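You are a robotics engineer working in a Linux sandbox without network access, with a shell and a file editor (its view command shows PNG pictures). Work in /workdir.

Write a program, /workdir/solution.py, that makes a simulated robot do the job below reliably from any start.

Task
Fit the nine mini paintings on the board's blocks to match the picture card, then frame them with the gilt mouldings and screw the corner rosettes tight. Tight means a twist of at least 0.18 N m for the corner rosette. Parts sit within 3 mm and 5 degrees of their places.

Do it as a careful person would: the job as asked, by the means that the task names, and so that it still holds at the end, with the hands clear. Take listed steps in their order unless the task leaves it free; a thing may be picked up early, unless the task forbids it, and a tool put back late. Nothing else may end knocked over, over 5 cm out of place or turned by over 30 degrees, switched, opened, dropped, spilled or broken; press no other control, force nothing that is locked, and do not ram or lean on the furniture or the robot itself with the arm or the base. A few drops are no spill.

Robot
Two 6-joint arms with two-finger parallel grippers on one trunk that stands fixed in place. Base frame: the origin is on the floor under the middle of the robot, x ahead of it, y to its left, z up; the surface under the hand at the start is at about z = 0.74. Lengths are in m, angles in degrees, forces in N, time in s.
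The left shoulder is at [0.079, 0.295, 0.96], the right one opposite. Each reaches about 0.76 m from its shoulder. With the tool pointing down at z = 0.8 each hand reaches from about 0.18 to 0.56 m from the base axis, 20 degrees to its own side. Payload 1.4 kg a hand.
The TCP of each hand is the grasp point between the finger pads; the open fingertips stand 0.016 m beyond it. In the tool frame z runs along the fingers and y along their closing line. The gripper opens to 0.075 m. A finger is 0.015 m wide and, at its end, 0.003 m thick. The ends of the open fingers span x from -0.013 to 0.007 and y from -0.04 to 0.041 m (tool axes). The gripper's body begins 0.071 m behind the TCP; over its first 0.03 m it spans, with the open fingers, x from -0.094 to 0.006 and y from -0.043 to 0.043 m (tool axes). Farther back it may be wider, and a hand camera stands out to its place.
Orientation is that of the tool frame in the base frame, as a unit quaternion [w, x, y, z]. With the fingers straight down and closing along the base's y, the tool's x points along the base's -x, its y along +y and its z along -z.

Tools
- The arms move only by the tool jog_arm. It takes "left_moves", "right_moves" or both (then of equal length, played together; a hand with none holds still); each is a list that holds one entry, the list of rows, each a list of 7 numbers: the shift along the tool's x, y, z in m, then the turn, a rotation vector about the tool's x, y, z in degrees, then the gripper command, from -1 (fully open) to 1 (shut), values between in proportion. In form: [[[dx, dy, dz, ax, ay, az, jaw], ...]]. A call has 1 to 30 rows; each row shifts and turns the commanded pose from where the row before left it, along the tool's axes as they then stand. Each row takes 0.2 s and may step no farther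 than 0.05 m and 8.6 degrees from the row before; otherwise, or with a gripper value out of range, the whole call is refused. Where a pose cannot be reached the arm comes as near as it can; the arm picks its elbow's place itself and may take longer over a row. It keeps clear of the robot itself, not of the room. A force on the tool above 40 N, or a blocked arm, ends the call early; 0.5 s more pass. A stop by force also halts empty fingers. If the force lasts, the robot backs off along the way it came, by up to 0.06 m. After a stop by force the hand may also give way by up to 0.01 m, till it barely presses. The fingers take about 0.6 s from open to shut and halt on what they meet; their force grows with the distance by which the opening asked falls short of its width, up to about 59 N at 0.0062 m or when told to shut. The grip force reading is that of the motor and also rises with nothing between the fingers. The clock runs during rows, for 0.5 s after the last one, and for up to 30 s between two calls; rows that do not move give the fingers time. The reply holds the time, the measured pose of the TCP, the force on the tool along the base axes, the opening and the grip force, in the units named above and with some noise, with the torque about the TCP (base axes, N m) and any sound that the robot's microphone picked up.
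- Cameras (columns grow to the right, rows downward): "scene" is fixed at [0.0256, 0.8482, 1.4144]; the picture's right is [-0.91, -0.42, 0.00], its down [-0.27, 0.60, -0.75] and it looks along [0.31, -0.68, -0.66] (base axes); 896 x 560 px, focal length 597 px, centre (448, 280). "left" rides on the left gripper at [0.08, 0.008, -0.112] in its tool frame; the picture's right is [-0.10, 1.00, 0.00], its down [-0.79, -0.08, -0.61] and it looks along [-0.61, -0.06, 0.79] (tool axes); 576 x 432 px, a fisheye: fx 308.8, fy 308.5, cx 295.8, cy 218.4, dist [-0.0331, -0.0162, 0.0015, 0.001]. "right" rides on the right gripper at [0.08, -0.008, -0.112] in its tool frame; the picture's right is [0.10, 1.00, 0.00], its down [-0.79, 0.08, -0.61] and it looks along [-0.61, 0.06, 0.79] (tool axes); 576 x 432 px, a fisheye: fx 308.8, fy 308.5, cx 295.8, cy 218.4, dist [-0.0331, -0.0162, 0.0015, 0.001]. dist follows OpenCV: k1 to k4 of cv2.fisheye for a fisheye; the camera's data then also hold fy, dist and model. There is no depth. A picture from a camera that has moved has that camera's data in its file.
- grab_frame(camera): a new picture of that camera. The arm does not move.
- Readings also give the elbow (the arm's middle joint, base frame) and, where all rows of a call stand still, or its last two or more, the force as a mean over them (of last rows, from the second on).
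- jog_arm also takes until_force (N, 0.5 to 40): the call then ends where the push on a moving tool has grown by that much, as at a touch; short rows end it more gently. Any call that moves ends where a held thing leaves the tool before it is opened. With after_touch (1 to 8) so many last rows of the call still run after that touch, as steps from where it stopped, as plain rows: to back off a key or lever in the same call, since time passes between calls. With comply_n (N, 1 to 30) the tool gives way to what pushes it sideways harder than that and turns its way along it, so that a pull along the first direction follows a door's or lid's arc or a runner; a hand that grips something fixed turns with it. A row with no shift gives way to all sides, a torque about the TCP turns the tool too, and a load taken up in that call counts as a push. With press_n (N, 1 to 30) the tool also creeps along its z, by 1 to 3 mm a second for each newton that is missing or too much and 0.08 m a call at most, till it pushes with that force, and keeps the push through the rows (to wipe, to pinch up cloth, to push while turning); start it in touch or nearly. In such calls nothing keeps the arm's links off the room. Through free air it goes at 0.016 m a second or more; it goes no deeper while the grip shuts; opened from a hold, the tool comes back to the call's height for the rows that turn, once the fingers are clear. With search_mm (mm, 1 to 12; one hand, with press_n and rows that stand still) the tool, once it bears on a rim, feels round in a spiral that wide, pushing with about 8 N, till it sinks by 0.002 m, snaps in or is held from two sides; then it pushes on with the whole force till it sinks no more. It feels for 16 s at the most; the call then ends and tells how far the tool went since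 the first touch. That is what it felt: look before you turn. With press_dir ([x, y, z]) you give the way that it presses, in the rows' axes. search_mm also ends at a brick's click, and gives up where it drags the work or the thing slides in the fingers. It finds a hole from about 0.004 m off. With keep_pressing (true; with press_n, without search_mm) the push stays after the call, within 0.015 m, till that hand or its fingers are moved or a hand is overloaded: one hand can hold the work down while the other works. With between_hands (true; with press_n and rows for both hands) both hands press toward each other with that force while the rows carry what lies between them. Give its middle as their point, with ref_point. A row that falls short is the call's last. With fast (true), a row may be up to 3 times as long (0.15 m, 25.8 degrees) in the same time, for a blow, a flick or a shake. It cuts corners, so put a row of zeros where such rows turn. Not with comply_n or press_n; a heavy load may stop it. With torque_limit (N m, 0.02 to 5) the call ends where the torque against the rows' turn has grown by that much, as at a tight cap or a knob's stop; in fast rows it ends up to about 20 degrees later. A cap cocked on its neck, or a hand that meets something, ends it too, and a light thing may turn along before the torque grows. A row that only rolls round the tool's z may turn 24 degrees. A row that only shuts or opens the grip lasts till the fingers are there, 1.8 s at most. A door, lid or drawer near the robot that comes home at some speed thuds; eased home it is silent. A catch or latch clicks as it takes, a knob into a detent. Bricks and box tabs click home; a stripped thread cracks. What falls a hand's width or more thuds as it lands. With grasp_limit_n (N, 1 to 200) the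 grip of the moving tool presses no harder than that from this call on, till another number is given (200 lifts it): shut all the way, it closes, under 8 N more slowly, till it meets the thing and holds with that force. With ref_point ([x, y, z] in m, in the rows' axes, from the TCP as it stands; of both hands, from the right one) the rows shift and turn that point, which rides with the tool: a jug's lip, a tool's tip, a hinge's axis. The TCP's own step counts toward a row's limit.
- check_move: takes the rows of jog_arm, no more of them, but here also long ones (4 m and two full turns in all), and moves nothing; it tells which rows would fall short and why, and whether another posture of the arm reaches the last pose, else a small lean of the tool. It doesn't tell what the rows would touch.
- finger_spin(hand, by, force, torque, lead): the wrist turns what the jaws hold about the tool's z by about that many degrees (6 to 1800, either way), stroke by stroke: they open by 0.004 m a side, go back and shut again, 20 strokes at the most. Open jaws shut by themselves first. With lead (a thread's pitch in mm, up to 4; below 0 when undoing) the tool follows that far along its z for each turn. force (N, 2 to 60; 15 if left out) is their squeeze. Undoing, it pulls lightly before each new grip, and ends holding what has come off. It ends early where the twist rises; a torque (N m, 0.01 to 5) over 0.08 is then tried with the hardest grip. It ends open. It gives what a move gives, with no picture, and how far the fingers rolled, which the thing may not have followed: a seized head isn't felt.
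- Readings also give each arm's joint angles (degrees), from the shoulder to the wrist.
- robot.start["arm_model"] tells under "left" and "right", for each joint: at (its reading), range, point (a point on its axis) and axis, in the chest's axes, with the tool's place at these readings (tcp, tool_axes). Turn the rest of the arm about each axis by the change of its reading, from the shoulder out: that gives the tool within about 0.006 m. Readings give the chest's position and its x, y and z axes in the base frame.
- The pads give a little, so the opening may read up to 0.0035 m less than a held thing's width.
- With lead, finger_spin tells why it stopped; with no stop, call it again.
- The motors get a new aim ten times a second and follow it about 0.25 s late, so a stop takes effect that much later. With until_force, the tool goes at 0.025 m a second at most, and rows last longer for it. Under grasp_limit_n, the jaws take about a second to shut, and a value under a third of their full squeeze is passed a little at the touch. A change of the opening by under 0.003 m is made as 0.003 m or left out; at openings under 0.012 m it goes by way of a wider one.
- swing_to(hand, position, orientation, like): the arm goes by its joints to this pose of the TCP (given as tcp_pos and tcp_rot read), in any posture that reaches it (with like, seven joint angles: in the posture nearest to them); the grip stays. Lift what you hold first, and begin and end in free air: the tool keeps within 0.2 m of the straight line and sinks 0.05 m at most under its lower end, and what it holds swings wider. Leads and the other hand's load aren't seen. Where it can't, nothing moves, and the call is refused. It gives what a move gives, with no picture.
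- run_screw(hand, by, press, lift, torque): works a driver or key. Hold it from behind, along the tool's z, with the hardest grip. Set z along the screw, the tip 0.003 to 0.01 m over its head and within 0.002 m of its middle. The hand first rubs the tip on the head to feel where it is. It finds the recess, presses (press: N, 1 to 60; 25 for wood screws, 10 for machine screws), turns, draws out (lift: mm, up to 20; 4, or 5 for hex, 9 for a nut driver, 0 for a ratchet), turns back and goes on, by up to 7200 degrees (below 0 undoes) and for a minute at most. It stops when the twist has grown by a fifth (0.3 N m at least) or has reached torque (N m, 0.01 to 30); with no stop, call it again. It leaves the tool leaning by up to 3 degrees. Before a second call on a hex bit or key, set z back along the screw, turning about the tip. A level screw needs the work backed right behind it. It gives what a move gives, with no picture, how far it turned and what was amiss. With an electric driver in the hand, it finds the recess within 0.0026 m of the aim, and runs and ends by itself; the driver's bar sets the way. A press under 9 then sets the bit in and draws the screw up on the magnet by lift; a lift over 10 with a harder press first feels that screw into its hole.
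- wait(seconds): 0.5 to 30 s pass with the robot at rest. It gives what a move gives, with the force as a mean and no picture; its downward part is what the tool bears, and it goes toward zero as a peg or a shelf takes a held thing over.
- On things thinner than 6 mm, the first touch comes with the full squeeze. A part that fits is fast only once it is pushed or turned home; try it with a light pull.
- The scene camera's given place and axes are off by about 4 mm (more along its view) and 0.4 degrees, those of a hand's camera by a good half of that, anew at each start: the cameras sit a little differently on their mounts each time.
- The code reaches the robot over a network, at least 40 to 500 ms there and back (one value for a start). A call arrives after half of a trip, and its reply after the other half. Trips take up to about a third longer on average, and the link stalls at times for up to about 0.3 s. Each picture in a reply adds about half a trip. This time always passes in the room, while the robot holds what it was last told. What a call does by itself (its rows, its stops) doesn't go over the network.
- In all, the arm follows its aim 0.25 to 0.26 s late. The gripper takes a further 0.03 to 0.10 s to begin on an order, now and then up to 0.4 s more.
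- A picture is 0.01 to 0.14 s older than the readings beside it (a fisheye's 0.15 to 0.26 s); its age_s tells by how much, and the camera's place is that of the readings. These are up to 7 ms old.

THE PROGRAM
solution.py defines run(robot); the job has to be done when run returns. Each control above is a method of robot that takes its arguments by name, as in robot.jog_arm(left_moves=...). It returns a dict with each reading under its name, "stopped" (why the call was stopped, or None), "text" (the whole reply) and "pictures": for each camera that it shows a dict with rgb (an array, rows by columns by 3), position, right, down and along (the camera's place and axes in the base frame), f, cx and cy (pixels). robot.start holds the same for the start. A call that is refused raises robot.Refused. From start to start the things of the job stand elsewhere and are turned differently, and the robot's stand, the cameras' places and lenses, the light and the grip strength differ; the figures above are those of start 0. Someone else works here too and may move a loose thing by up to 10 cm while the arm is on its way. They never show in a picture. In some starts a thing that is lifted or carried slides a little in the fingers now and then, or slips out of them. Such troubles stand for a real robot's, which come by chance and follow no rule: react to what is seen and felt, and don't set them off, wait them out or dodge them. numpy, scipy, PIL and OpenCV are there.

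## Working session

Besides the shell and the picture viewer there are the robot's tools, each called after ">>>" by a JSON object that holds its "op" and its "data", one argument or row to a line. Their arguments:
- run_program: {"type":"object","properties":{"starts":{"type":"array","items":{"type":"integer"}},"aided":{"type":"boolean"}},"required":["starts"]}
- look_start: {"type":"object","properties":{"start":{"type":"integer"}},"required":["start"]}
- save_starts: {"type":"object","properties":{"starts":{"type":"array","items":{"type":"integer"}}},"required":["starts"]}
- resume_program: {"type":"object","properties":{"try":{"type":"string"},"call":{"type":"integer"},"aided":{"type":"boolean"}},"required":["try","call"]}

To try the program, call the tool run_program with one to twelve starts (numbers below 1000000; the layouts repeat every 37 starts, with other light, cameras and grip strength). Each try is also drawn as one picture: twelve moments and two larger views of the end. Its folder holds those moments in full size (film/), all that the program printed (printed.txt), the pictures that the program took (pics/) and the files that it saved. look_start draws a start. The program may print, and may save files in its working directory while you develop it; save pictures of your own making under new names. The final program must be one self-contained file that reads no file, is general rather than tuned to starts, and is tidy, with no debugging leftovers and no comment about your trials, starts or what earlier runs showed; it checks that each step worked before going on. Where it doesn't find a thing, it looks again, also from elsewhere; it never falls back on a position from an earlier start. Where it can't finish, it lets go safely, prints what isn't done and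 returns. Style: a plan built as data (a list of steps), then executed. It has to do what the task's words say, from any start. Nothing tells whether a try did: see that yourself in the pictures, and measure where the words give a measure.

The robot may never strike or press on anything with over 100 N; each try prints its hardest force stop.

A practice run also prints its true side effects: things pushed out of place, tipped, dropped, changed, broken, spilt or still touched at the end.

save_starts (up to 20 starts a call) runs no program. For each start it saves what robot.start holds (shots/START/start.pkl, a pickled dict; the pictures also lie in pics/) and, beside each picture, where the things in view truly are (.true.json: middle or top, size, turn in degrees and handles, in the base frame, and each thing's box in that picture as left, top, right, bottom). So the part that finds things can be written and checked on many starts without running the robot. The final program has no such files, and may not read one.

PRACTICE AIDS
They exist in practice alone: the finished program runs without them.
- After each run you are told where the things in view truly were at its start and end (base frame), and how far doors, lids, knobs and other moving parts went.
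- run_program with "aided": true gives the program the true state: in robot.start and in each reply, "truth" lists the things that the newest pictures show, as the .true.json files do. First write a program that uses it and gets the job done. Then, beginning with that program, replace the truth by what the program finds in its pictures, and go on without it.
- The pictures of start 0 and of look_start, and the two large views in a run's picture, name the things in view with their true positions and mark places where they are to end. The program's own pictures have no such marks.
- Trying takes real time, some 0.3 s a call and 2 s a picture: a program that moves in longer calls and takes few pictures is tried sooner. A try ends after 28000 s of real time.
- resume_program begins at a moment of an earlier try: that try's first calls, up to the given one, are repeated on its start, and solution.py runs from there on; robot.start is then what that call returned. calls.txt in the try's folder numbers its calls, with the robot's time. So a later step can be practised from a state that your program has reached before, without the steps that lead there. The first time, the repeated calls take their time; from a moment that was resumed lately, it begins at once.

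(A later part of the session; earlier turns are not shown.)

View /workdir/tmp/m.png

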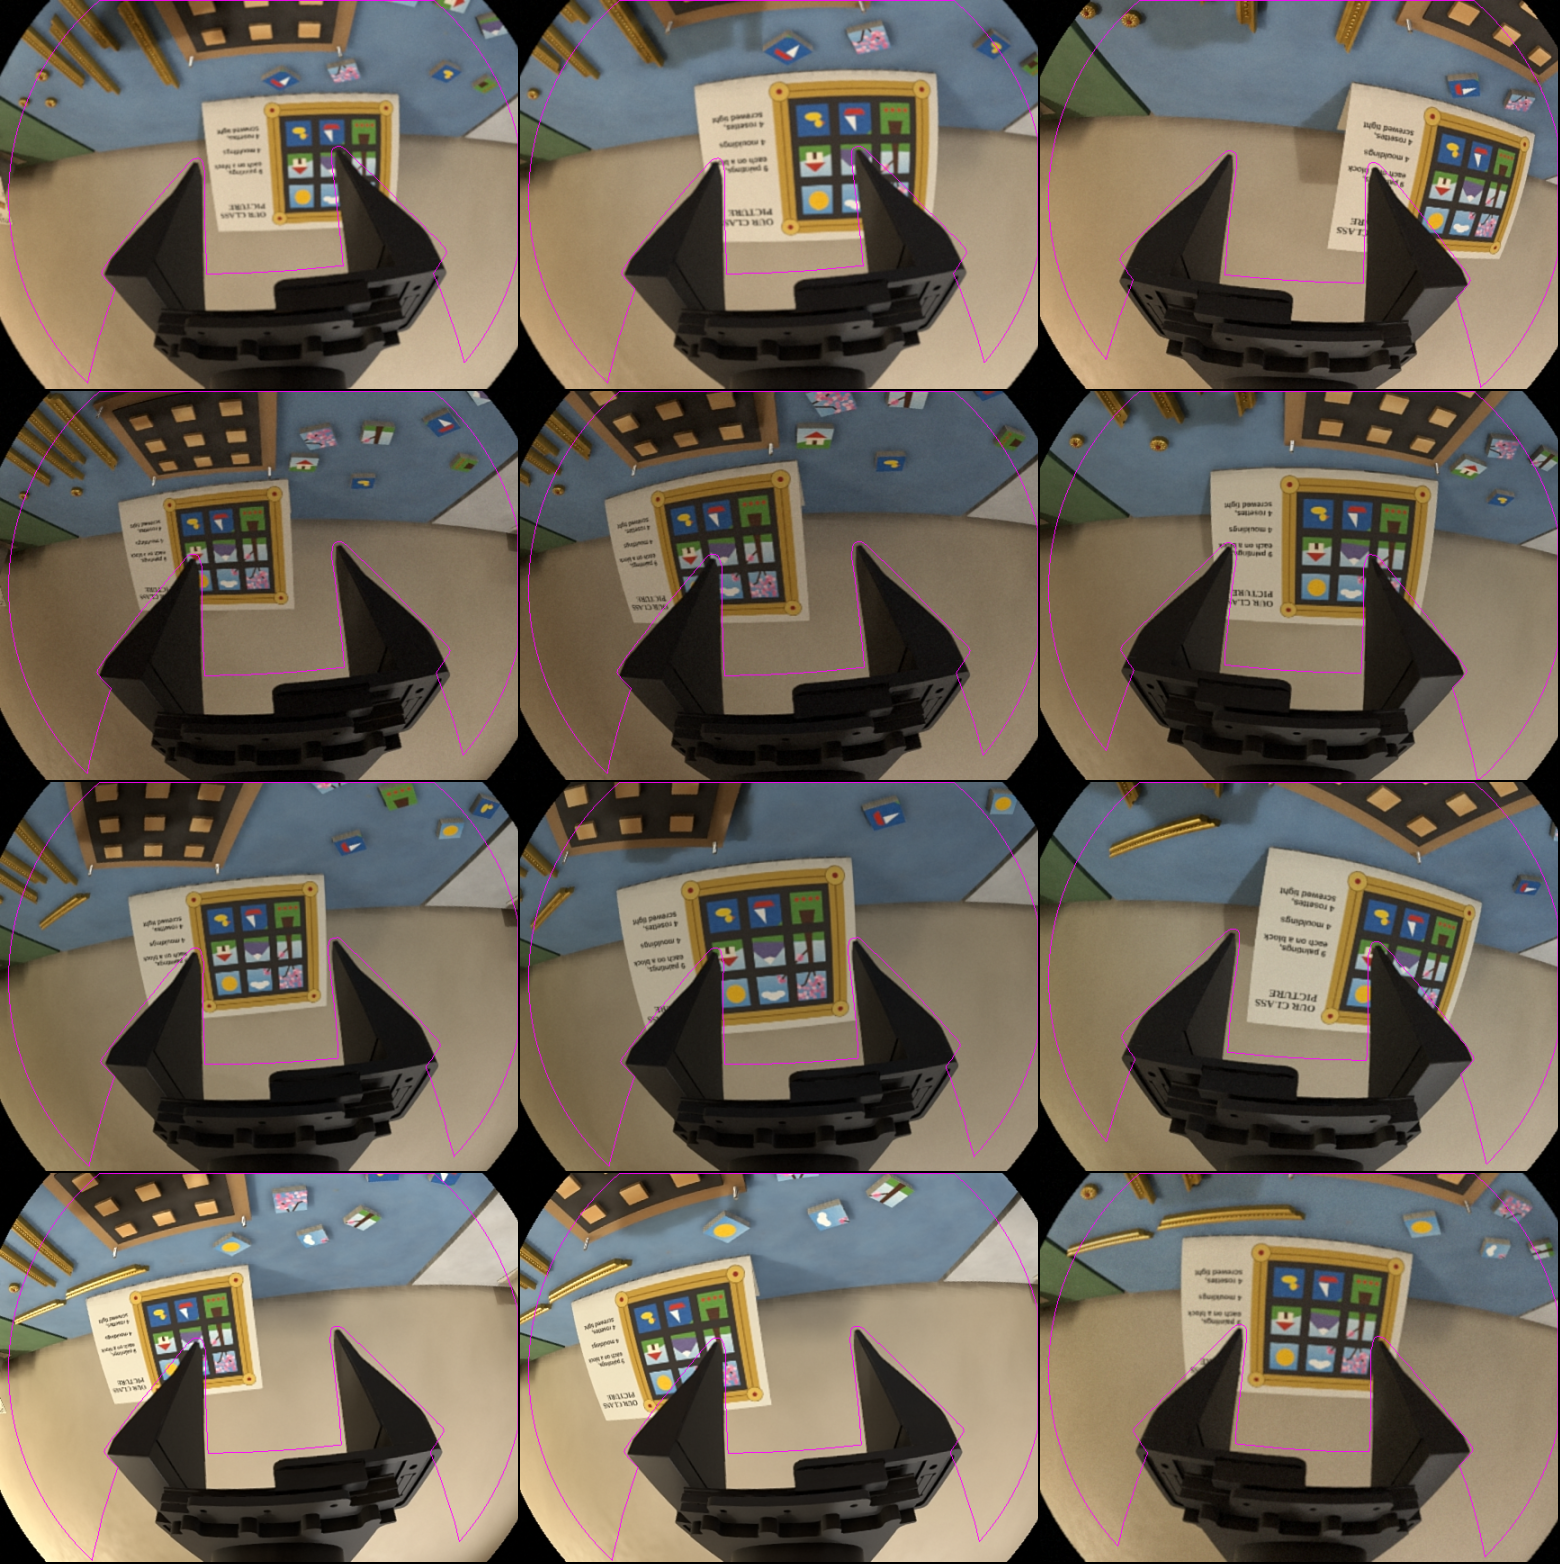

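```bash
cd /workdir && ls -la . src dev && wc -l src/*.py dev/*.py
```

```text
.:
total 44
drwxr-xr-x  9 agent agent 4096 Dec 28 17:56 .
drwxr-xr-x 22 root  root  4096 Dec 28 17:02 ..
drwxr-xr-x  3 agent agent 4096 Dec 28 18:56 dev
drwxr-xr-x  2 agent agent 4096 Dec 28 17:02 pics
drwxr-xr-x 20 agent agent 4096 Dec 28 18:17 runs
drwxr-xr-x 39 agent agent 4096 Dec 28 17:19 shots
-rw-r--r--  1 agent agent 1889 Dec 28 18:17 solution.py
drwxr-xr-x  2 agent agent 4096 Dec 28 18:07 src
drwxr-xr-x  3 agent agent 4096 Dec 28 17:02 start0
drwxr-xr-x  2 agent agent 4096 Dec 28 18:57 tmp

dev:
total 108
drwxr-xr-x 3 agent agent 4096 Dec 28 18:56 .
drwxr-xr-x 9 agent agent 4096 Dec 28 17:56 ..
drwxr-xr-x 2 agent agent 4096 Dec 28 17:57 __pycache__
-rw-r--r-- 1 agent agent 2570 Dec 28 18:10 ba.py
-rw-r--r-- 1 agent agent 4128 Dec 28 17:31 base.py
-rw-r--r-- 1 agent agent 5643 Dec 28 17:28 bfit.py
-rw-r--r-- 1 agent agent  884 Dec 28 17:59 ctl.py
-rw-r--r-- 1 agent agent  502 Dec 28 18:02 ctl2.py
-rw-r--r-- 1 agent agent 3335 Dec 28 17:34 darm.py
-rw-r--r-- 1 agent agent 1146 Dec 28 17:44 geo1.py
-rw-r--r-- 1 agent agent 1504 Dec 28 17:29 kfit.py
-rw-r--r-- 1 agent agent 2163 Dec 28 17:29 kfit2.py
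-rw-r--r-- 1 agent agent 3073 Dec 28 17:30 kfit3.py
-rw-r--r-- 1 agent agent 2040 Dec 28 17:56 lab.py
-rw-r--r-- 1 agent agent 1380 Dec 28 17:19 layouts.py
-rw-r--r-- 1 agent agent  850 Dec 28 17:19 mont.py
-rw-r--r-- 1 agent agent  710 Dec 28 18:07 t1.py
-rw-r--r-- 1 agent agent  705 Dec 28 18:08 t2.py
-rw-r--r-- 1 agent agent  839 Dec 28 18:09 t3.py
-rw-r--r-- 1 agent agent 1201 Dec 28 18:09 t4.py
-rw-r--r-- 1 agent agent  621 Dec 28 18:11 t5.py
-rw-r--r-- 1 agent agent 1261 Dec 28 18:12 t6.py
-rw-r--r-- 1 agent agent 1218 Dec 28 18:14 t7.py
-rw-r--r-- 1 agent agent  193 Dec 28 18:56 t8.py
-rw-r--r-- 1 agent agent 3241 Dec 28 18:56 vis.py

src:
total 44
drwxr-xr-x 2 agent agent  4096 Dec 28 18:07 .
drwxr-xr-x 9 agent agent  4096 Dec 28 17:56 ..
-rw-r--r-- 1 agent agent  2679 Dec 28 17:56 a_geometry.py
-rw-r--r-- 1 agent agent  8659 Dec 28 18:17 b_arm.py
-rw-r--r-- 1 agent agent  3474 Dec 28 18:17 c_shapes.py
-rw-r--r-- 1 agent agent 12584 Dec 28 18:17 d_vision.py
   96 src/a_geometry.py
  158 src/b_arm.py
   70 src/c_shapes.py
  231 src/d_vision.py
   37 dev/ba.py
   83 dev/base.py
  108 dev/bfit.py
   23 dev/ctl.py
   10 dev/ctl2.py
   63 dev/darm.py
   22 dev/geo1.py
   28 dev/kfit.py
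   36 dev/kfit2.py
   57 dev/kfit3.py
   33 dev/lab.py
   29 dev/layouts.py
   18 dev/mont.py
   10 dev/t1.py
   15 dev/t2.py
   16 dev/t3.py
   17 dev/t4.py
   11 dev/t5.py
   16 dev/t6.py
   20 dev/t7.py
    5 dev/t8.py
   55 dev/vis.py
 1267 total
```

```bash
cd /workdir && cat src/a_geometry.py src/b_arm.py
```

```text
"""Fits nine mini paintings on a board as a picture card shows them, frames them with four
mouldings and screws four rosettes tight.

The hand cameras find all things by their known shapes, and views of the board calibrate the arms.
The job is a list of steps (see make_plan); each step looks again, acts and checks its result.
Lengths are in metres and angles in radians; a pose is a 4 x 4 matrix.
"""
from dataclasses import dataclass, field
from itertools import product

import cv2
import numpy as np
from numpy.linalg import inv, norm
from scipy.optimize import least_squares, linear_sum_assignment
from scipy.spatial.transform import Rotation

MM = 0.001
DEG = np.pi / 180
QUARTER = np.pi / 2
X, Y, Z = range(3)
TABLE = 0.74


class Setback(Exception):
    """Something did not go as planned; the step may be tried again."""


# ---------------------------------------------------------------------------------------- poses

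def shift(x=0.0, y=0.0, z=0.0):
    offset = np.stack(np.broadcast_arrays(x, y, z), -1)
    pose = np.tile(np.eye(4), offset.shape[:-1] + (1, 1))
    pose[..., :3, 3] = offset
    return pose


def turn(axis, angle):
    pose = np.tile(np.eye(4), np.shape(angle) + (1, 1))
    i, j = (axis + 1) % 3, (axis + 2) % 3
    pose[..., i, i] = pose[..., j, j] = np.cos(angle)
    pose[..., j, i] = np.sin(angle)
    pose[..., i, j] = -np.sin(angle)
    return pose


def upright(x, y, z, yaw):
    return shift(x, y, z) @ turn(Z, yaw)


def motion(step):
    """The pose that a shift and a rotation vector (six numbers) stand for."""
    pose = shift(*step[:3])
    pose[:3, :3] = Rotation.from_rotvec(step[3:]).as_matrix()
    return pose


def step_of(pose):
    """The inverse of motion."""
    return np.concatenate([pose[..., :3, 3], Rotation.from_matrix(pose[..., :3, :3]).as_rotvec()], -1)


def place_of(pose):
    return pose[..., :3, 3]


def yaw_of(pose):
    return np.arctan2(pose[..., 1, 0], pose[..., 0, 0])


def lean_of(pose):
    return np.arccos(np.clip(pose[..., 2, 2], -1, 1))


def levelled(pose):
    return upright(*place_of(pose), yaw_of(pose))


def apply(pose, points):
    return np.asarray(points) @ np.swapaxes(pose[..., :3, :3], -1, -2) + (
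        place_of(pose) if pose.ndim == 2 else place_of(pose)[..., None, :])


def wrap(angle, period=2 * np.pi):
    return (angle + period / 2) % period - period / 2


def unit(vectors):
    return vectors / (norm(vectors, axis=-1, keepdims=True) + 1e-12)


def rigid(axes, place):
    """The pose with the given place whose axes come nearest to the given columns."""
    left, _, right = np.linalg.svd(axes)
    pose = shift(*place)
    pose[:3, :3] = left @ right
    return pose
# ----------------------------------------------------------------------------------------- arms
# A hand's frame lies between the ends of the fingers: z runs up the fingers, y along their
# closing line and x away from the hand's camera.

SHOULDER_OUT, UPPER_ARM, FOREARM_OUT, FOREARM, WRIST = 0.02, 0.264, -0.06, 0.245, 0.074
WRIST_TO_TCP = shift(0.044, 0, 0.1664)
TCP_TO_HAND = shift(0.0025, 0, 0.016) @ turn(Y, np.pi)
JOINT_LOW = np.array([-100, -85, 20, -84, -84, -114]) * DEG
JOINT_HIGH = np.array([100, 114, 168, 84, 84, 114]) * DEG
FRICTION_LAG = np.array([0.13, 0.68, 0.45, 0.25, 0.35, 0.28]) * DEG
FULLY_OPEN = 0.075
# How far off a calibration may be: six joints, the base's place and lean, the camera's mount.
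CALIBRATION_SPREAD = np.array([3 * DEG] * 6 + [6 * MM] * 3 + [0.5 * DEG] * 2 + [1.5 * MM] * 3 + [0.3 * DEG] * 3)


def camera_pose(picture):
    return rigid(np.array([picture[axis] for axis in ("right", "down", "along")]).T, picture["position"])


class Arm:
    """One arm: its calibrated kinematics, and moves that make up for the friction of its joints."""

    def __init__(self, robot, name):
        self.robot, self.name = robot, name
        self.side = 1 if name == "left" else -1
        self.base = shift(0.06, 0.3 * self.side, 0.96)
        self.calibration = np.zeros(len(CALIBRATION_SPREAD))
        self.read(robot.start)
        self.given_mount = inv(self.tcp_at(self.joints) @ TCP_TO_HAND) @ camera_pose(robot.start["pictures"][name])
        self.aim = self.joints.copy()
        self.sag = np.zeros(6)
        self.opening = FULLY_OPEN
        self.load = None
        self.fingertips = None

    def tcp_at(self, joints):
        """Where the motors put the TCP at these joint angles."""
        q = np.moveaxis(joints, -1, 0)
        return (self.base @ turn(Z, q[0]) @ shift(SHOULDER_OUT) @ turn(Y, q[1]) @ shift(z=UPPER_ARM)
                @ turn(Y, q[2]) @ shift(FOREARM_OUT, 0, FOREARM) @ turn(Y, q[3]) @ shift(z=WRIST)
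                @ turn(X, q[4]) @ turn(Z, q[5]) @ WRIST_TO_TCP)

    def base_error(self):
        return self.base @ motion(np.append(self.calibration[6:11], 0)) @ inv(self.base)

    def hand_at(self, joints):
        """Where the hand truly is at these joint readings."""
        return self.base_error() @ self.tcp_at(joints + self.calibration[:6]) @ TCP_TO_HAND

    def mount(self):
        return shift(*self.calibration[11:14]) @ self.given_mount @ motion(np.r_[0, 0, 0, self.calibration[14:]])

    def solve(self, hand):
        """Joint readings for hand poses, and how much reach is to spare (below 0: it falls short)."""
        wrist = inv(self.base_error() @ self.base) @ hand @ inv(WRIST_TO_TCP @ TCP_TO_HAND)
        x, y, z = np.moveaxis(place_of(wrist), -1, 0)
        swing = np.arctan2(y, x)
        axes = turn(Z, -swing) @ wrist
        pitch = np.arctan2(axes[..., 0, 2], axes[..., 2, 2]) % (2 * np.pi)
        sway = -np.arcsin(np.clip(axes[..., 1, 2], -1, 1))
        roll = np.arctan2(axes[..., 1, 0], axes[..., 1, 1])
        out = np.hypot(x, y) - SHOULDER_OUT - WRIST * np.sin(pitch)
        up = z - WRIST * np.cos(pitch)
        lower, kink = np.hypot(FOREARM_OUT, FOREARM), np.arctan2(-FOREARM_OUT, FOREARM)
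        longest = UPPER_ARM ** 2 + lower ** 2 + 2 * UPPER_ARM * lower * np.cos(JOINT_LOW[2] - kink)
        spare = np.sqrt(np.maximum(longest - up ** 2, 0)) - out
        out = out + np.minimum(spare, 0)
        bend = np.arccos(np.clip((out ** 2 + up ** 2 - UPPER_ARM ** 2 - lower ** 2) / (2 * UPPER_ARM * lower), -1, 1))
        shoulder = np.arctan2(out, up) - np.arctan2(lower * np.sin(bend), UPPER_ARM + lower * np.cos(bend))
        joints = np.stack([swing, shoulder, bend + kink, pitch - shoulder - bend - kink, sway, roll], -1)
        return joints - self.calibration[:6], spare

    def reaches(self, hand, margin=0.0):
        """Whether the hand can take these poses, with some length and angle to spare."""
        joints, spare = self.solve(hand)
        room = np.minimum(joints - JOINT_LOW, JOINT_HIGH - joints)[..., [0, 1, 3, 4, 5]].min(-1)
        return (spare >= margin) & (room >= margin * 5) & (joints[..., 2] <= JOINT_HIGH[2])

    def read(self, reply):
        """Takes in a reply; the TCP's reading refines the coarser joint readings."""
        angles, sign = np.array(reply[self.name + "_joint angles"]) * DEG, -self.side
        joints = np.array([sign * angles[0], angles[1], angles[3], angles[4],
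                           sign * (angles[5] - QUARTER), sign * angles[6]])
        w, *xyz = reply[self.name + "_tcp_rot"]
        tcp = rigid(Rotation.from_quat([*xyz, w]).as_matrix(), reply[self.name + "_tcp_pos"])
        errors = step_of(inv(tcp) @ self.tcp_at(joints + np.vstack([np.zeros(6), np.eye(6) * 1e-5])))
        errors /= [0.1 * MM] * 3 + [0.06 * DEG] * 3
        slopes = np.vstack([(errors[1:] - errors[0]).T / 1e-5, np.eye(6) / (0.04 * DEG)])
        self.joints = joints - np.linalg.lstsq(slopes, np.append(errors[0], np.zeros(6)), rcond=None)[0]
        self.gap = reply[self.name + "_gripper_width"]
        self.force = np.array(reply[self.name + "_wrist_force"])
        self.torque = np.array(reply[self.name + "_ft_torque"])

    @property
    def hand(self):
        return self.hand_at(self.joints)

    def send(self, aims, **options):
        """Plays joint aims as rows of jog_arm. Returns why it stopped early, or None."""
        jaw = float(np.clip(1 - 2 * self.opening / FULLY_OPEN, -1, 1))
        for first in range(0, len(aims), 30):
            chunk = np.vstack([self.aim, aims[first:first + 30]])
            tcps = self.tcp_at(chunk)
            steps = step_of(inv(tcps[:-1]) @ tcps[1:]) / ([1] * 3 + [DEG] * 3)
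            fast = norm(steps[:, :3], axis=1).max() > 0.049 or norm(steps[:, 3:], axis=1).max() > 8.5
            reply = self.robot.jog_arm(**{self.name + "_moves": [[[*row, jaw] for row in steps.tolist()]]},
                                       **options, **({"fast": True} if fast else {}))
            self.read(reply)
            self.aim = self.joints.copy() if reply["stopped"] else chunk[-1]
            if reply["stopped"]:
                return reply["stopped"]
        return None

    def follow(self, path, rest=1, free=True, **options):
        """Follows joint angles; each aim leads its joint by the lag that friction and weight cause."""
        path = np.vstack([self.joints, path])
        way = np.clip((self.aim - self.joints - self.sag) / FRICTION_LAG, -1, 1)
        aims = []
        for before, joints in zip(path, path[1:]):
            way = np.clip(way + (joints - before) / (0.02 * DEG), -1, 1)
            aims.append(joints + self.sag + way * FRICTION_LAG)
        stopped = self.send(np.array(aims + aims[-1:] * rest), **options)
        if stopped:
            raise Setback(stopped)
        if free:
            lag = self.aim - self.joints
            moved = (self.joints - path[0]) * way > 0.05 * DEG
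            self.sag = np.where(moved, lag - way * FRICTION_LAG,
                                np.clip(self.sag, lag - FRICTION_LAG, lag + FRICTION_LAG))

    def route(self, waypoints, stride=0.045, start=None):
        """Joint angles along straight lines through hand poses; the roll keeps within its range."""
        path = [self.joints if start is None else self.solve(start)[0]]
        for goal in waypoints:
            joints = np.array([path[-1], self.solve(goal)[0]])
            ends = self.hand_at(joints)
            angles = Rotation.from_matrix(ends[:, :3, :3]).as_euler("ZYX")
            angles[:, 0] = joints[:, 0] - joints[:, 5] + wrap(angles[:, 0] - joints[:, 0] + joints[:, 5])
            count = 1 + int(max(norm(np.diff(place_of(ends), axis=0)) / stride, norm(np.diff(angles, axis=0)) / (15 * DEG)))
            yaw, pitch, roll = np.linspace(*angles, count + 1)[1:].T
            poses = upright(*np.linspace(*place_of(ends), count + 1)[1:].T, yaw) @ turn(Y, pitch) @ turn(X, roll)
            path.extend(np.clip(self.solve(poses)[0], JOINT_LOW - 2 * DEG, JOINT_HIGH + 2 * DEG))
        return np.array(path[1:])

    def go(self, *waypoints, stride=0.045, **options):
        self.follow(self.route(waypoints, stride), **options)

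    def settle(self, goal, within=0.4 * MM, tries=4):
        """Corrects small errors until the fingertips are at the goal."""
        for _ in range(tries):
            error = step_of(inv(goal) @ self.hand)
            if norm(error[:3]) < within and norm(error[3:]) < within * 20:
                break
            self.go(goal)

    def grip(self, opening, **options):
        self.opening = opening
        self.send(np.array([self.aim] * 2), **options)
```

```bash
cd /workdir && cat src/c_shapes.py src/d_vision.py
```

```text
# --------------------------------------------------------------------------------------- shapes
# Each thing's frame lies under its middle, with z up. A shape is a list of upright prisms.

BLUE, WOOD, DARK, BLOCK = (105, 135, 165), (175, 120, 70), (62, 52, 45), (225, 165, 100)
GOLD, RED, WHITE, STEEL = (200, 145, 45), (150, 30, 35), (225, 215, 195), (190, 185, 175)
BOARD_HALF, BOARD_TOP, MAT_HALF, MAT_TOP = 0.127, 0.012, 0.1025, 0.0159
BLOCK_HALF, BLOCK_TOP, BLOCK_PITCH = 0.0144, 0.0228, 0.066
STUD_OUT, STUD_RADIUS, STUD_TOP = 0.1147, 0.0025, 0.0335
CELLS = list(product((1, 0, -1), repeat=2))


@dataclass
class Prism:
    """An outline (counter-clockwise) between two heights; colour None stands for any picture."""
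    outline: np.ndarray
    bottom: float
    top: object
    colour: tuple
    ground: tuple
    spacing: float = 4 * MM

    def rim(self):
        """Points along the outline, the outward direction at each, and the height of the top there."""
        points, outward, tops = [], [], []
        ends = np.roll(self.outline, -1, 0)
        for start, end, top in zip(self.outline, ends, np.broadcast_to(self.top, len(ends))):
            count = max(1, round(norm(end - start) / self.spacing))
            points.extend(start + (end - start) * (np.arange(count)[:, None] + 0.5 + (count > 4) * np.linspace(
                0.3, -0.3, count)[:, None]) / count)
            outward.extend([unit(end - start) @ [[0, -1, 0], [1, 0, 0]]] * count)
            tops.extend([top] * count)
        return np.array(points), np.array(outward), np.array(tops)

    def hull(self):
        points = np.vstack([self.outline, self.rim()[0]])
        return np.vstack([np.c_[points, np.full(len(points), z)] for z in (self.bottom, np.max(self.top))])


def box(half_x, half_y=None, x=0.0, y=0.0):
    return np.array([(1, 1), (-1, 1), (-1, -1), (1, -1)]) * (half_x, half_y or half_x) + (x, y)


def disc(radius, x=0.0, y=0.0, sides=24):
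    angles = np.arange(sides) * 2 * np.pi / sides
    return np.c_[np.cos(angles), np.sin(angles)] * radius + (x, y)


BOARD = [Prism(box(BOARD_HALF), 0.003, BOARD_TOP, WOOD, BLUE, 7 * MM),
         Prism(box(MAT_HALF), 0.0128, MAT_TOP, DARK, WOOD, 6 * MM),
         *(Prism(box(BLOCK_HALF, None, i * BLOCK_PITCH, j * BLOCK_PITCH), BLOCK_TOP, BLOCK_TOP, BLOCK, DARK)
           for i, j in CELLS)]
PAINTING = [Prism(box(0.025), 0, 0.012, None, None, 2 * MM)]
MOULDING = [Prism(np.array([(0.1265, 0.012), (-0.1265, 0.012), (-0.1025, -0.012), (0.1025, -0.012)]),
                  0, (0.014, 0.011, 0.008, 0.011), GOLD, BLUE, 3 * MM)]
ROSETTE = [Prism(disc(0.016, sides=48), 0, 0.008, GOLD, BLUE), Prism(disc(0.0035), 0.0115, 0.0115, RED, GOLD)]
FINGERTIP = np.array([(0, 38.0), (7, 35.7), (12, 42.7), (0, 40.5)]) * MM
FINGERTIPS = [Prism(outline, 0, 0, (45, 42, 40), (140, 140, 140), 0.7 * MM) for outline in (FINGERTIP, FINGERTIP[::-1] * (1, -1))]
FINGERTIP_PLANE = shift(-0.0035) @ turn(Y, -QUARTER)


def finger_points(gap, side):
    """Points whose hull holds one finger, in the hand's frame."""
    return np.array([(-0.0035, 0, 0), (0.0035, 0, 0), (-0.0035, 0.003, 0), (0.0035, 0.003, 0), (-0.003, 0.02, 0.055),
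                     (0.004, 0, 0.072), (0.004, 0.033, 0.071), (0.06, 0, 0.072), (0.06, 0.025, 0.072)]
                    ) * (1, side, 1) + (0, side * gap / 2, 0)


def palm_points(gap):
    half = max(0.045, gap / 2 + 0.022)
    return np.array(list(product((0.004, 0.096), (-half, half), (0.072, 0.125))))
# --------------------------------------------------------------------------------------- vision

OPPONENT = np.array([(0.2, 0.2, 0.2), (0.7, 0, -0.7), (-0.6, 1.2, -0.6)], np.float32).T


@dataclass
class Fit:
    """A pose found in a picture, its covariance, and the number and share of edges that bear it out."""
    pose: np.ndarray
    covariance: np.ndarray
    count: int
    support: float


class View:
    """One picture of a hand camera, with the arm's state at that moment."""

    def __init__(self, arm, picture):
        self.arm, self.joints, self.lens = arm, arm.joints.copy(), picture
        self.rgb = cv2.GaussianBlur(picture["rgb"].astype(np.float32), (0, 0), 0.6)
        rows, columns = np.indices(self.rgb.shape[:2])
        self.clear = (np.hypot((columns - picture["cx"]) / picture["f"], (rows - picture["cy"]) / picture["fy"]) < 0.93
                      ).astype(np.uint8)
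        for points in (finger_points(arm.gap, 1), finger_points(arm.gap, -1), palm_points(arm.gap)):
            self.clear = self.without([apply(self.hand, points)])

    @property
    def hand(self):
        return self.arm.hand_at(self.joints)

    @property
    def camera(self):
        return self.hand @ self.arm.mount()

    def pixels(self, points):
        x, y, z = np.moveaxis(apply(inv(self.camera), points), -1, 0)
        off_axis = np.hypot(x, y) + 1e-12
        angle = np.minimum(np.arctan2(off_axis, z), 1.4)
        scale = angle * np.polyval([*self.lens["dist"][::-1], 1], angle ** 2) / off_axis
        return np.stack([self.lens["f"] * x * scale + self.lens["cx"], self.lens["fy"] * y * scale + self.lens["cy"]], -1)

    def without(self, bodies):
        """The mask of usable pixels, less those that the hulls of these sets of points cover."""
        clear = self.clear.copy()
        for points in bodies:
            corners = points[cv2.convexHull(self.pixels(points).astype(np.float32), returnPoints=False)[:, 0]]
            border = np.linspace(corners, np.roll(corners, -1, 0), 8, axis=1).reshape(-1, 3)
            border = np.round(self.pixels(border)).astype(np.int32)
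            cv2.polylines(cv2.fillPoly(clear, [border], 0), [border], True, 0, 5)
        return clear

    def flatten(self, plane, half, grain, clear=None):
        """The picture as it falls on a plane (columns along its x, rows along its y), and where it is usable."""
        steps = [np.arange(-round(h / grain), round(h / grain) + 1) * grain for h in np.broadcast_to(half, 2)]
        x, y = np.meshgrid(*steps)
        pixels = self.pixels(apply(plane, np.stack([x, y, 0 * x], -1)))
        return sample(self.rgb, pixels), sample(self.clear if clear is None else clear, pixels).astype(np.float32)


def sample(image, pixels):
    return cv2.remap(image, pixels.astype(np.float32), None, cv2.INTER_LINEAR)


def contrasts(rgb, usable, width):
    """Local colour contrast: it hardly depends on exposure, colour cast or shade."""
    def mean(sigma):
        return cv2.GaussianBlur(logs, (0, 0), sigma) / (cv2.GaussianBlur(usable, (0, 0), sigma)[..., None] + 1e-4)
    logs = np.log(rgb + 8) @ OPPONENT * usable[..., None]
    contrast = 5 * (mean(0.6) - mean(width))
    return contrast / np.sqrt(1 + (contrast ** 2).sum(-1, keepdims=True)) * usable[..., None]


class Pattern:
    """What a thing looks like from above, for finding it roughly anywhere on a plane."""

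    def __init__(self, shape, grain, width, art=None):
        self.grain, self.width = grain, width
        self.reach = int(norm(shape[0].outline, axis=1).max() / grain + 2 * width)
        size = 8 * self.reach + 1
        rgb, self.footprint = np.full((size, size, 3), shape[0].ground or BLUE, np.float32), np.zeros((size, size), np.float32)
        for prism in shape:
            corners = np.round(prism.outline / grain * 4).astype(np.int32) + 4 * self.reach
            cv2.fillPoly(self.footprint, [corners], 1)
            if prism.colour:
                cv2.fillPoly(rgb, [corners], prism.colour)
            else:
                x, y, wide, high = cv2.boundingRect(corners)
                rgb[y:y + high, x:x + wide] = cv2.resize(art, (wide, high))
        rgb = cv2.GaussianBlur(rgb, (0, 0), 1.5)[::4, ::4]
        self.footprint = cv2.dilate(self.footprint[::4, ::4], np.ones((2 * int(width) + 1,) * 2))
        self.contrasts = contrasts(rgb, np.ones_like(self.footprint), width) * self.footprint[..., None]

    def turned(self, yaw):
        warp = cv2.getRotationMatrix2D((self.reach, self.reach), -yaw / DEG, 1)
        return [cv2.warpAffine(layer, warp, self.footprint.shape) for layer in (self.contrasts, self.footprint)]


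def search(view, patterns, plane, half, yaws, most=1, clear=None):
    """The best matches of each pattern on a plane: (score up to 1, pattern's index, pose on the plane)."""
    grain, reach = patterns[0].grain, patterns[0].reach
    seen = contrasts(*view.flatten(plane, np.add(half, reach * grain), grain, clear), patterns[0].width)
    scores = np.zeros((len(patterns), len(yaws), seen.shape[0] - 2 * reach, seen.shape[1] - 2 * reach), np.float32)
    for k, yaw in enumerate(yaws):
        turned = [pattern.turned(yaw) for pattern in patterns]
        energy = cv2.matchTemplate((seen ** 2).sum(-1), turned[0][1], cv2.TM_CCORR)
        for index, (wanted, _) in enumerate(turned):
            scores[index, k] = 2 * cv2.matchTemplate(seen, wanted, cv2.TM_CCORR) / (energy + (wanted ** 2).sum())
    matches = []
    for index, score in enumerate(scores):
        best = score.max(0)
        for _ in range(most):
            row, column = np.unravel_index(best.argmax(), best.shape)
            x, y = (np.array([column, row]) - np.array(best.shape[::-1]) // 2) * grain
            matches.append((float(best[row, column]), index, plane @ upright(x, y, 0, yaws[score[:, row, column].argmax()])))
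            cv2.circle(best, (int(column), int(row)), int(0.025 / grain), -1, -1)
    return sorted(matches, key=lambda match: -match[0])


def visible_edges(shape, eye):
    """Edge points that face an eye, their outward directions and the colour steps across them (0: any)."""
    edges = []
    for prism in shape:
        points, outward, tops = prism.rim()
        facing = ((eye[:2] - points) * outward[:, :2]).sum(1) > 0
        step = np.zeros(3)
        if prism.colour and prism.ground:
            change = np.log(np.add(prism.ground, 8) / np.add(prism.colour, 8))
            step = (change - 0.7 * change.mean()) / ((change - 0.7 * change.mean()) @ change)
        steps = np.tile(step, (len(points), 1))
        edges.append(np.c_[points, np.where(facing, prism.bottom, tops), outward, steps])
        if not prism.colour:
            edges.append(np.c_[points, tops, outward, steps][facing])
    return np.split(np.vstack(edges), 3, axis=1)


class Probes:
    """The picture along short lines across the edges of a shape at a supposed pose."""

    def __init__(self, view, shape, pose, clear, length):
        points, outward, steps = visible_edges(shape, apply(inv(pose), place_of(view.camera)))
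        pixels = view.pixels(apply(pose, points))
        along, out = (view.pixels(apply(pose, points + 1e-4 * way)) - pixels for way in (np.cross((0, 0, 1), outward), outward))
        across = unit(along[:, ::-1] * (1, -1))
        across *= np.sign((across * out).sum(1))[:, None]
        self.offsets = np.arange(-length, length + 0.25, 0.5)
        lines = pixels[:, None] + across[:, None] * np.arange(-length - 2, length + 2.25, 0.5)[:, None]
        colours, usable = sample(view.rgb, lines) + 8, sample(clear, lines)
        usable = usable[:, 2:-6] * usable[:, 6:-2]
        self.slopes = np.stack([((view.pixels(apply(pose @ motion(1e-6 * way), points)) - pixels) * across).sum(1) / 1e-6
                                for way in np.eye(6)], 1)
        change = np.log(colours[:, 8:] / colours[:, :-8])
        signed = steps.any(1)[:, None]
        strength = np.where(signed, 2 * (change * steps[:, None]).sum(-1), 5 * norm(change @ OPPONENT, axis=-1) - 0.2)
        self.strength = np.tanh(np.maximum(strength, 0)) * usable
        self.rise = colours[:, 6:-2] - colours[:, 2:-6]
        self.weights = np.where(signed[..., None], steps[:, None], change @ OPPONENT @ OPPONENT.T) / (colours[:, 8:] + colours[:, :-8])
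        self.usable = usable[:, len(self.offsets) // 2] > 0

    def score(self, steps):
        """How well the edges would agree with the picture after each of these small motions."""
        index = np.clip(np.round(2 * (steps @ self.slopes.T - self.offsets[0])), 0, len(self.offsets) - 1).astype(int)
        return self.strength[np.arange(len(self.slopes)), index].sum(1)

    def nearest(self, window):
        """The offset of the edge nearest to each line's middle, in pixels, and its strength."""
        lines = np.arange(len(self.slopes))
        peak = (self.strength * np.exp(-(self.offsets / window) ** 2 / 2)).argmax(1)
        rise = np.maximum((self.rise * self.weights[lines, peak][:, None]).sum(-1), 0) ** 2
        offset = self.offsets[peak]
        for _ in range(4):
            near = rise * np.exp(-((self.offsets - offset[:, None]) / 1.5) ** 2 / 2) + 1e-12
            offset = near @ self.offsets / near.sum(1)
        return offset, self.strength[lines, peak] * self.usable


def fit(view, shape, guess, spread, clear=None):
    """Fits a shape's edges to a picture. Spread says how far off the guess may be: sideways,
    in height (which moves a thing along the line of sight), in lean and in yaw."""
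    clear = view.clear if clear is None else clear
    basis = np.diag(np.array(spread)[[0, 0, 1, 2, 2, 3]])
    sight = unit(apply(inv(guess), place_of(view.camera)))
    basis[:3, 2] = sight / max(sight[2], 0.5) * spread[1]
    prior = inv(basis @ basis.T)
    probes, step = Probes(view, shape, guess, clear, 20), np.zeros(6)
    if probes.usable.sum() < 8:
        return Fit(guess, inv(prior), 0, 0.0)
    draws = np.random.default_rng(0).normal(size=(400, 6))
    for scale in (1, 1, 0.6, 0.4, 0.25, 0.15):
        steps = np.vstack([step, step + scale * draws @ basis.T])
        step = steps[(probes.score(steps) - 0.01 * probes.usable.sum() * ((steps @ prior) * steps).sum(1)).argmax()]
        draws = np.roll(draws, 1, axis=1)
    pose = guess @ motion(step)
    for window in (4, 3, 2, 1.5, 1.5, 1.5):
        probes = Probes(view, shape, pose, clear, 8)
        offset, strength = probes.nearest(window)
        drift, step = step_of(inv(guess) @ pose), np.zeros(6)
        for _ in range(3):
            weights = strength ** 2 / (1 + ((offset - probes.slopes @ step) / (0.4 * window)) ** 2) ** 2
            covariance = inv(probes.slopes.T * weights @ probes.slopes + prior)
            step = covariance @ (probes.slopes.T * weights @ offset - prior @ drift)
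        pose = pose @ motion(step)
    count = int(((abs(offset - probes.slopes @ step) < 1) & (strength > 0.4)).sum())
    return Fit(pose, covariance, count, count / max(probes.usable.sum(), 1))


def find_fingertips(views):
    """Where the open hand lies in its camera's frame, from the brightest pixels of several pictures."""
    view = View(views[0].arm, dict(views[0].lens, rgb=np.max([view.lens["rgb"] for view in views], 0)))
    found = fit(view, FINGERTIPS, view.hand @ FINGERTIP_PLANE, (2.5 * MM, 1.2 * MM, 0.1 * DEG, 0.1 * DEG), 1 + 0 * view.clear)
    return place_of(inv(view.camera) @ found.pose @ inv(FINGERTIP_PLANE)) if found.support > 0.55 else None


def calibrate(arm, sightings, board, free):
    """Fits an arm's calibration to sightings (joints, the board in the camera's frame, its covariance).
    Returns the board's pose, which may slide and turn on the table if it is free."""
    joints, seen, covariance = map(np.array, zip(*sightings))
    weights = inv(np.linalg.cholesky(covariance + np.diag([0.7 * MM] * 3 + [0.15 * DEG] * 3) ** 2))

    def pose_of(values):
        return board @ upright(values[0], values[1], 0, values[2])

    def errors(values):
        arm.calibration = values[3:] * CALIBRATION_SPREAD
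        misses = step_of(inv(arm.hand_at(joints) @ arm.mount() @ seen) @ pose_of(values))
        return np.concatenate([values[:3] / (0.1 if free else 0.002), values[3:], (weights @ misses[..., None]).ravel(),
                               [] if arm.fingertips is None else apply(arm.mount(), arm.fingertips) / (0.1 * MM)])

    start = np.r_[0, 0, 0, arm.calibration / CALIBRATION_SPREAD]
    values = least_squares(errors, start, loss="soft_l1", f_scale=2, x_scale="jac", ftol=1e-4, max_nfev=30).x
    errors(values)
    return pose_of(values)
```

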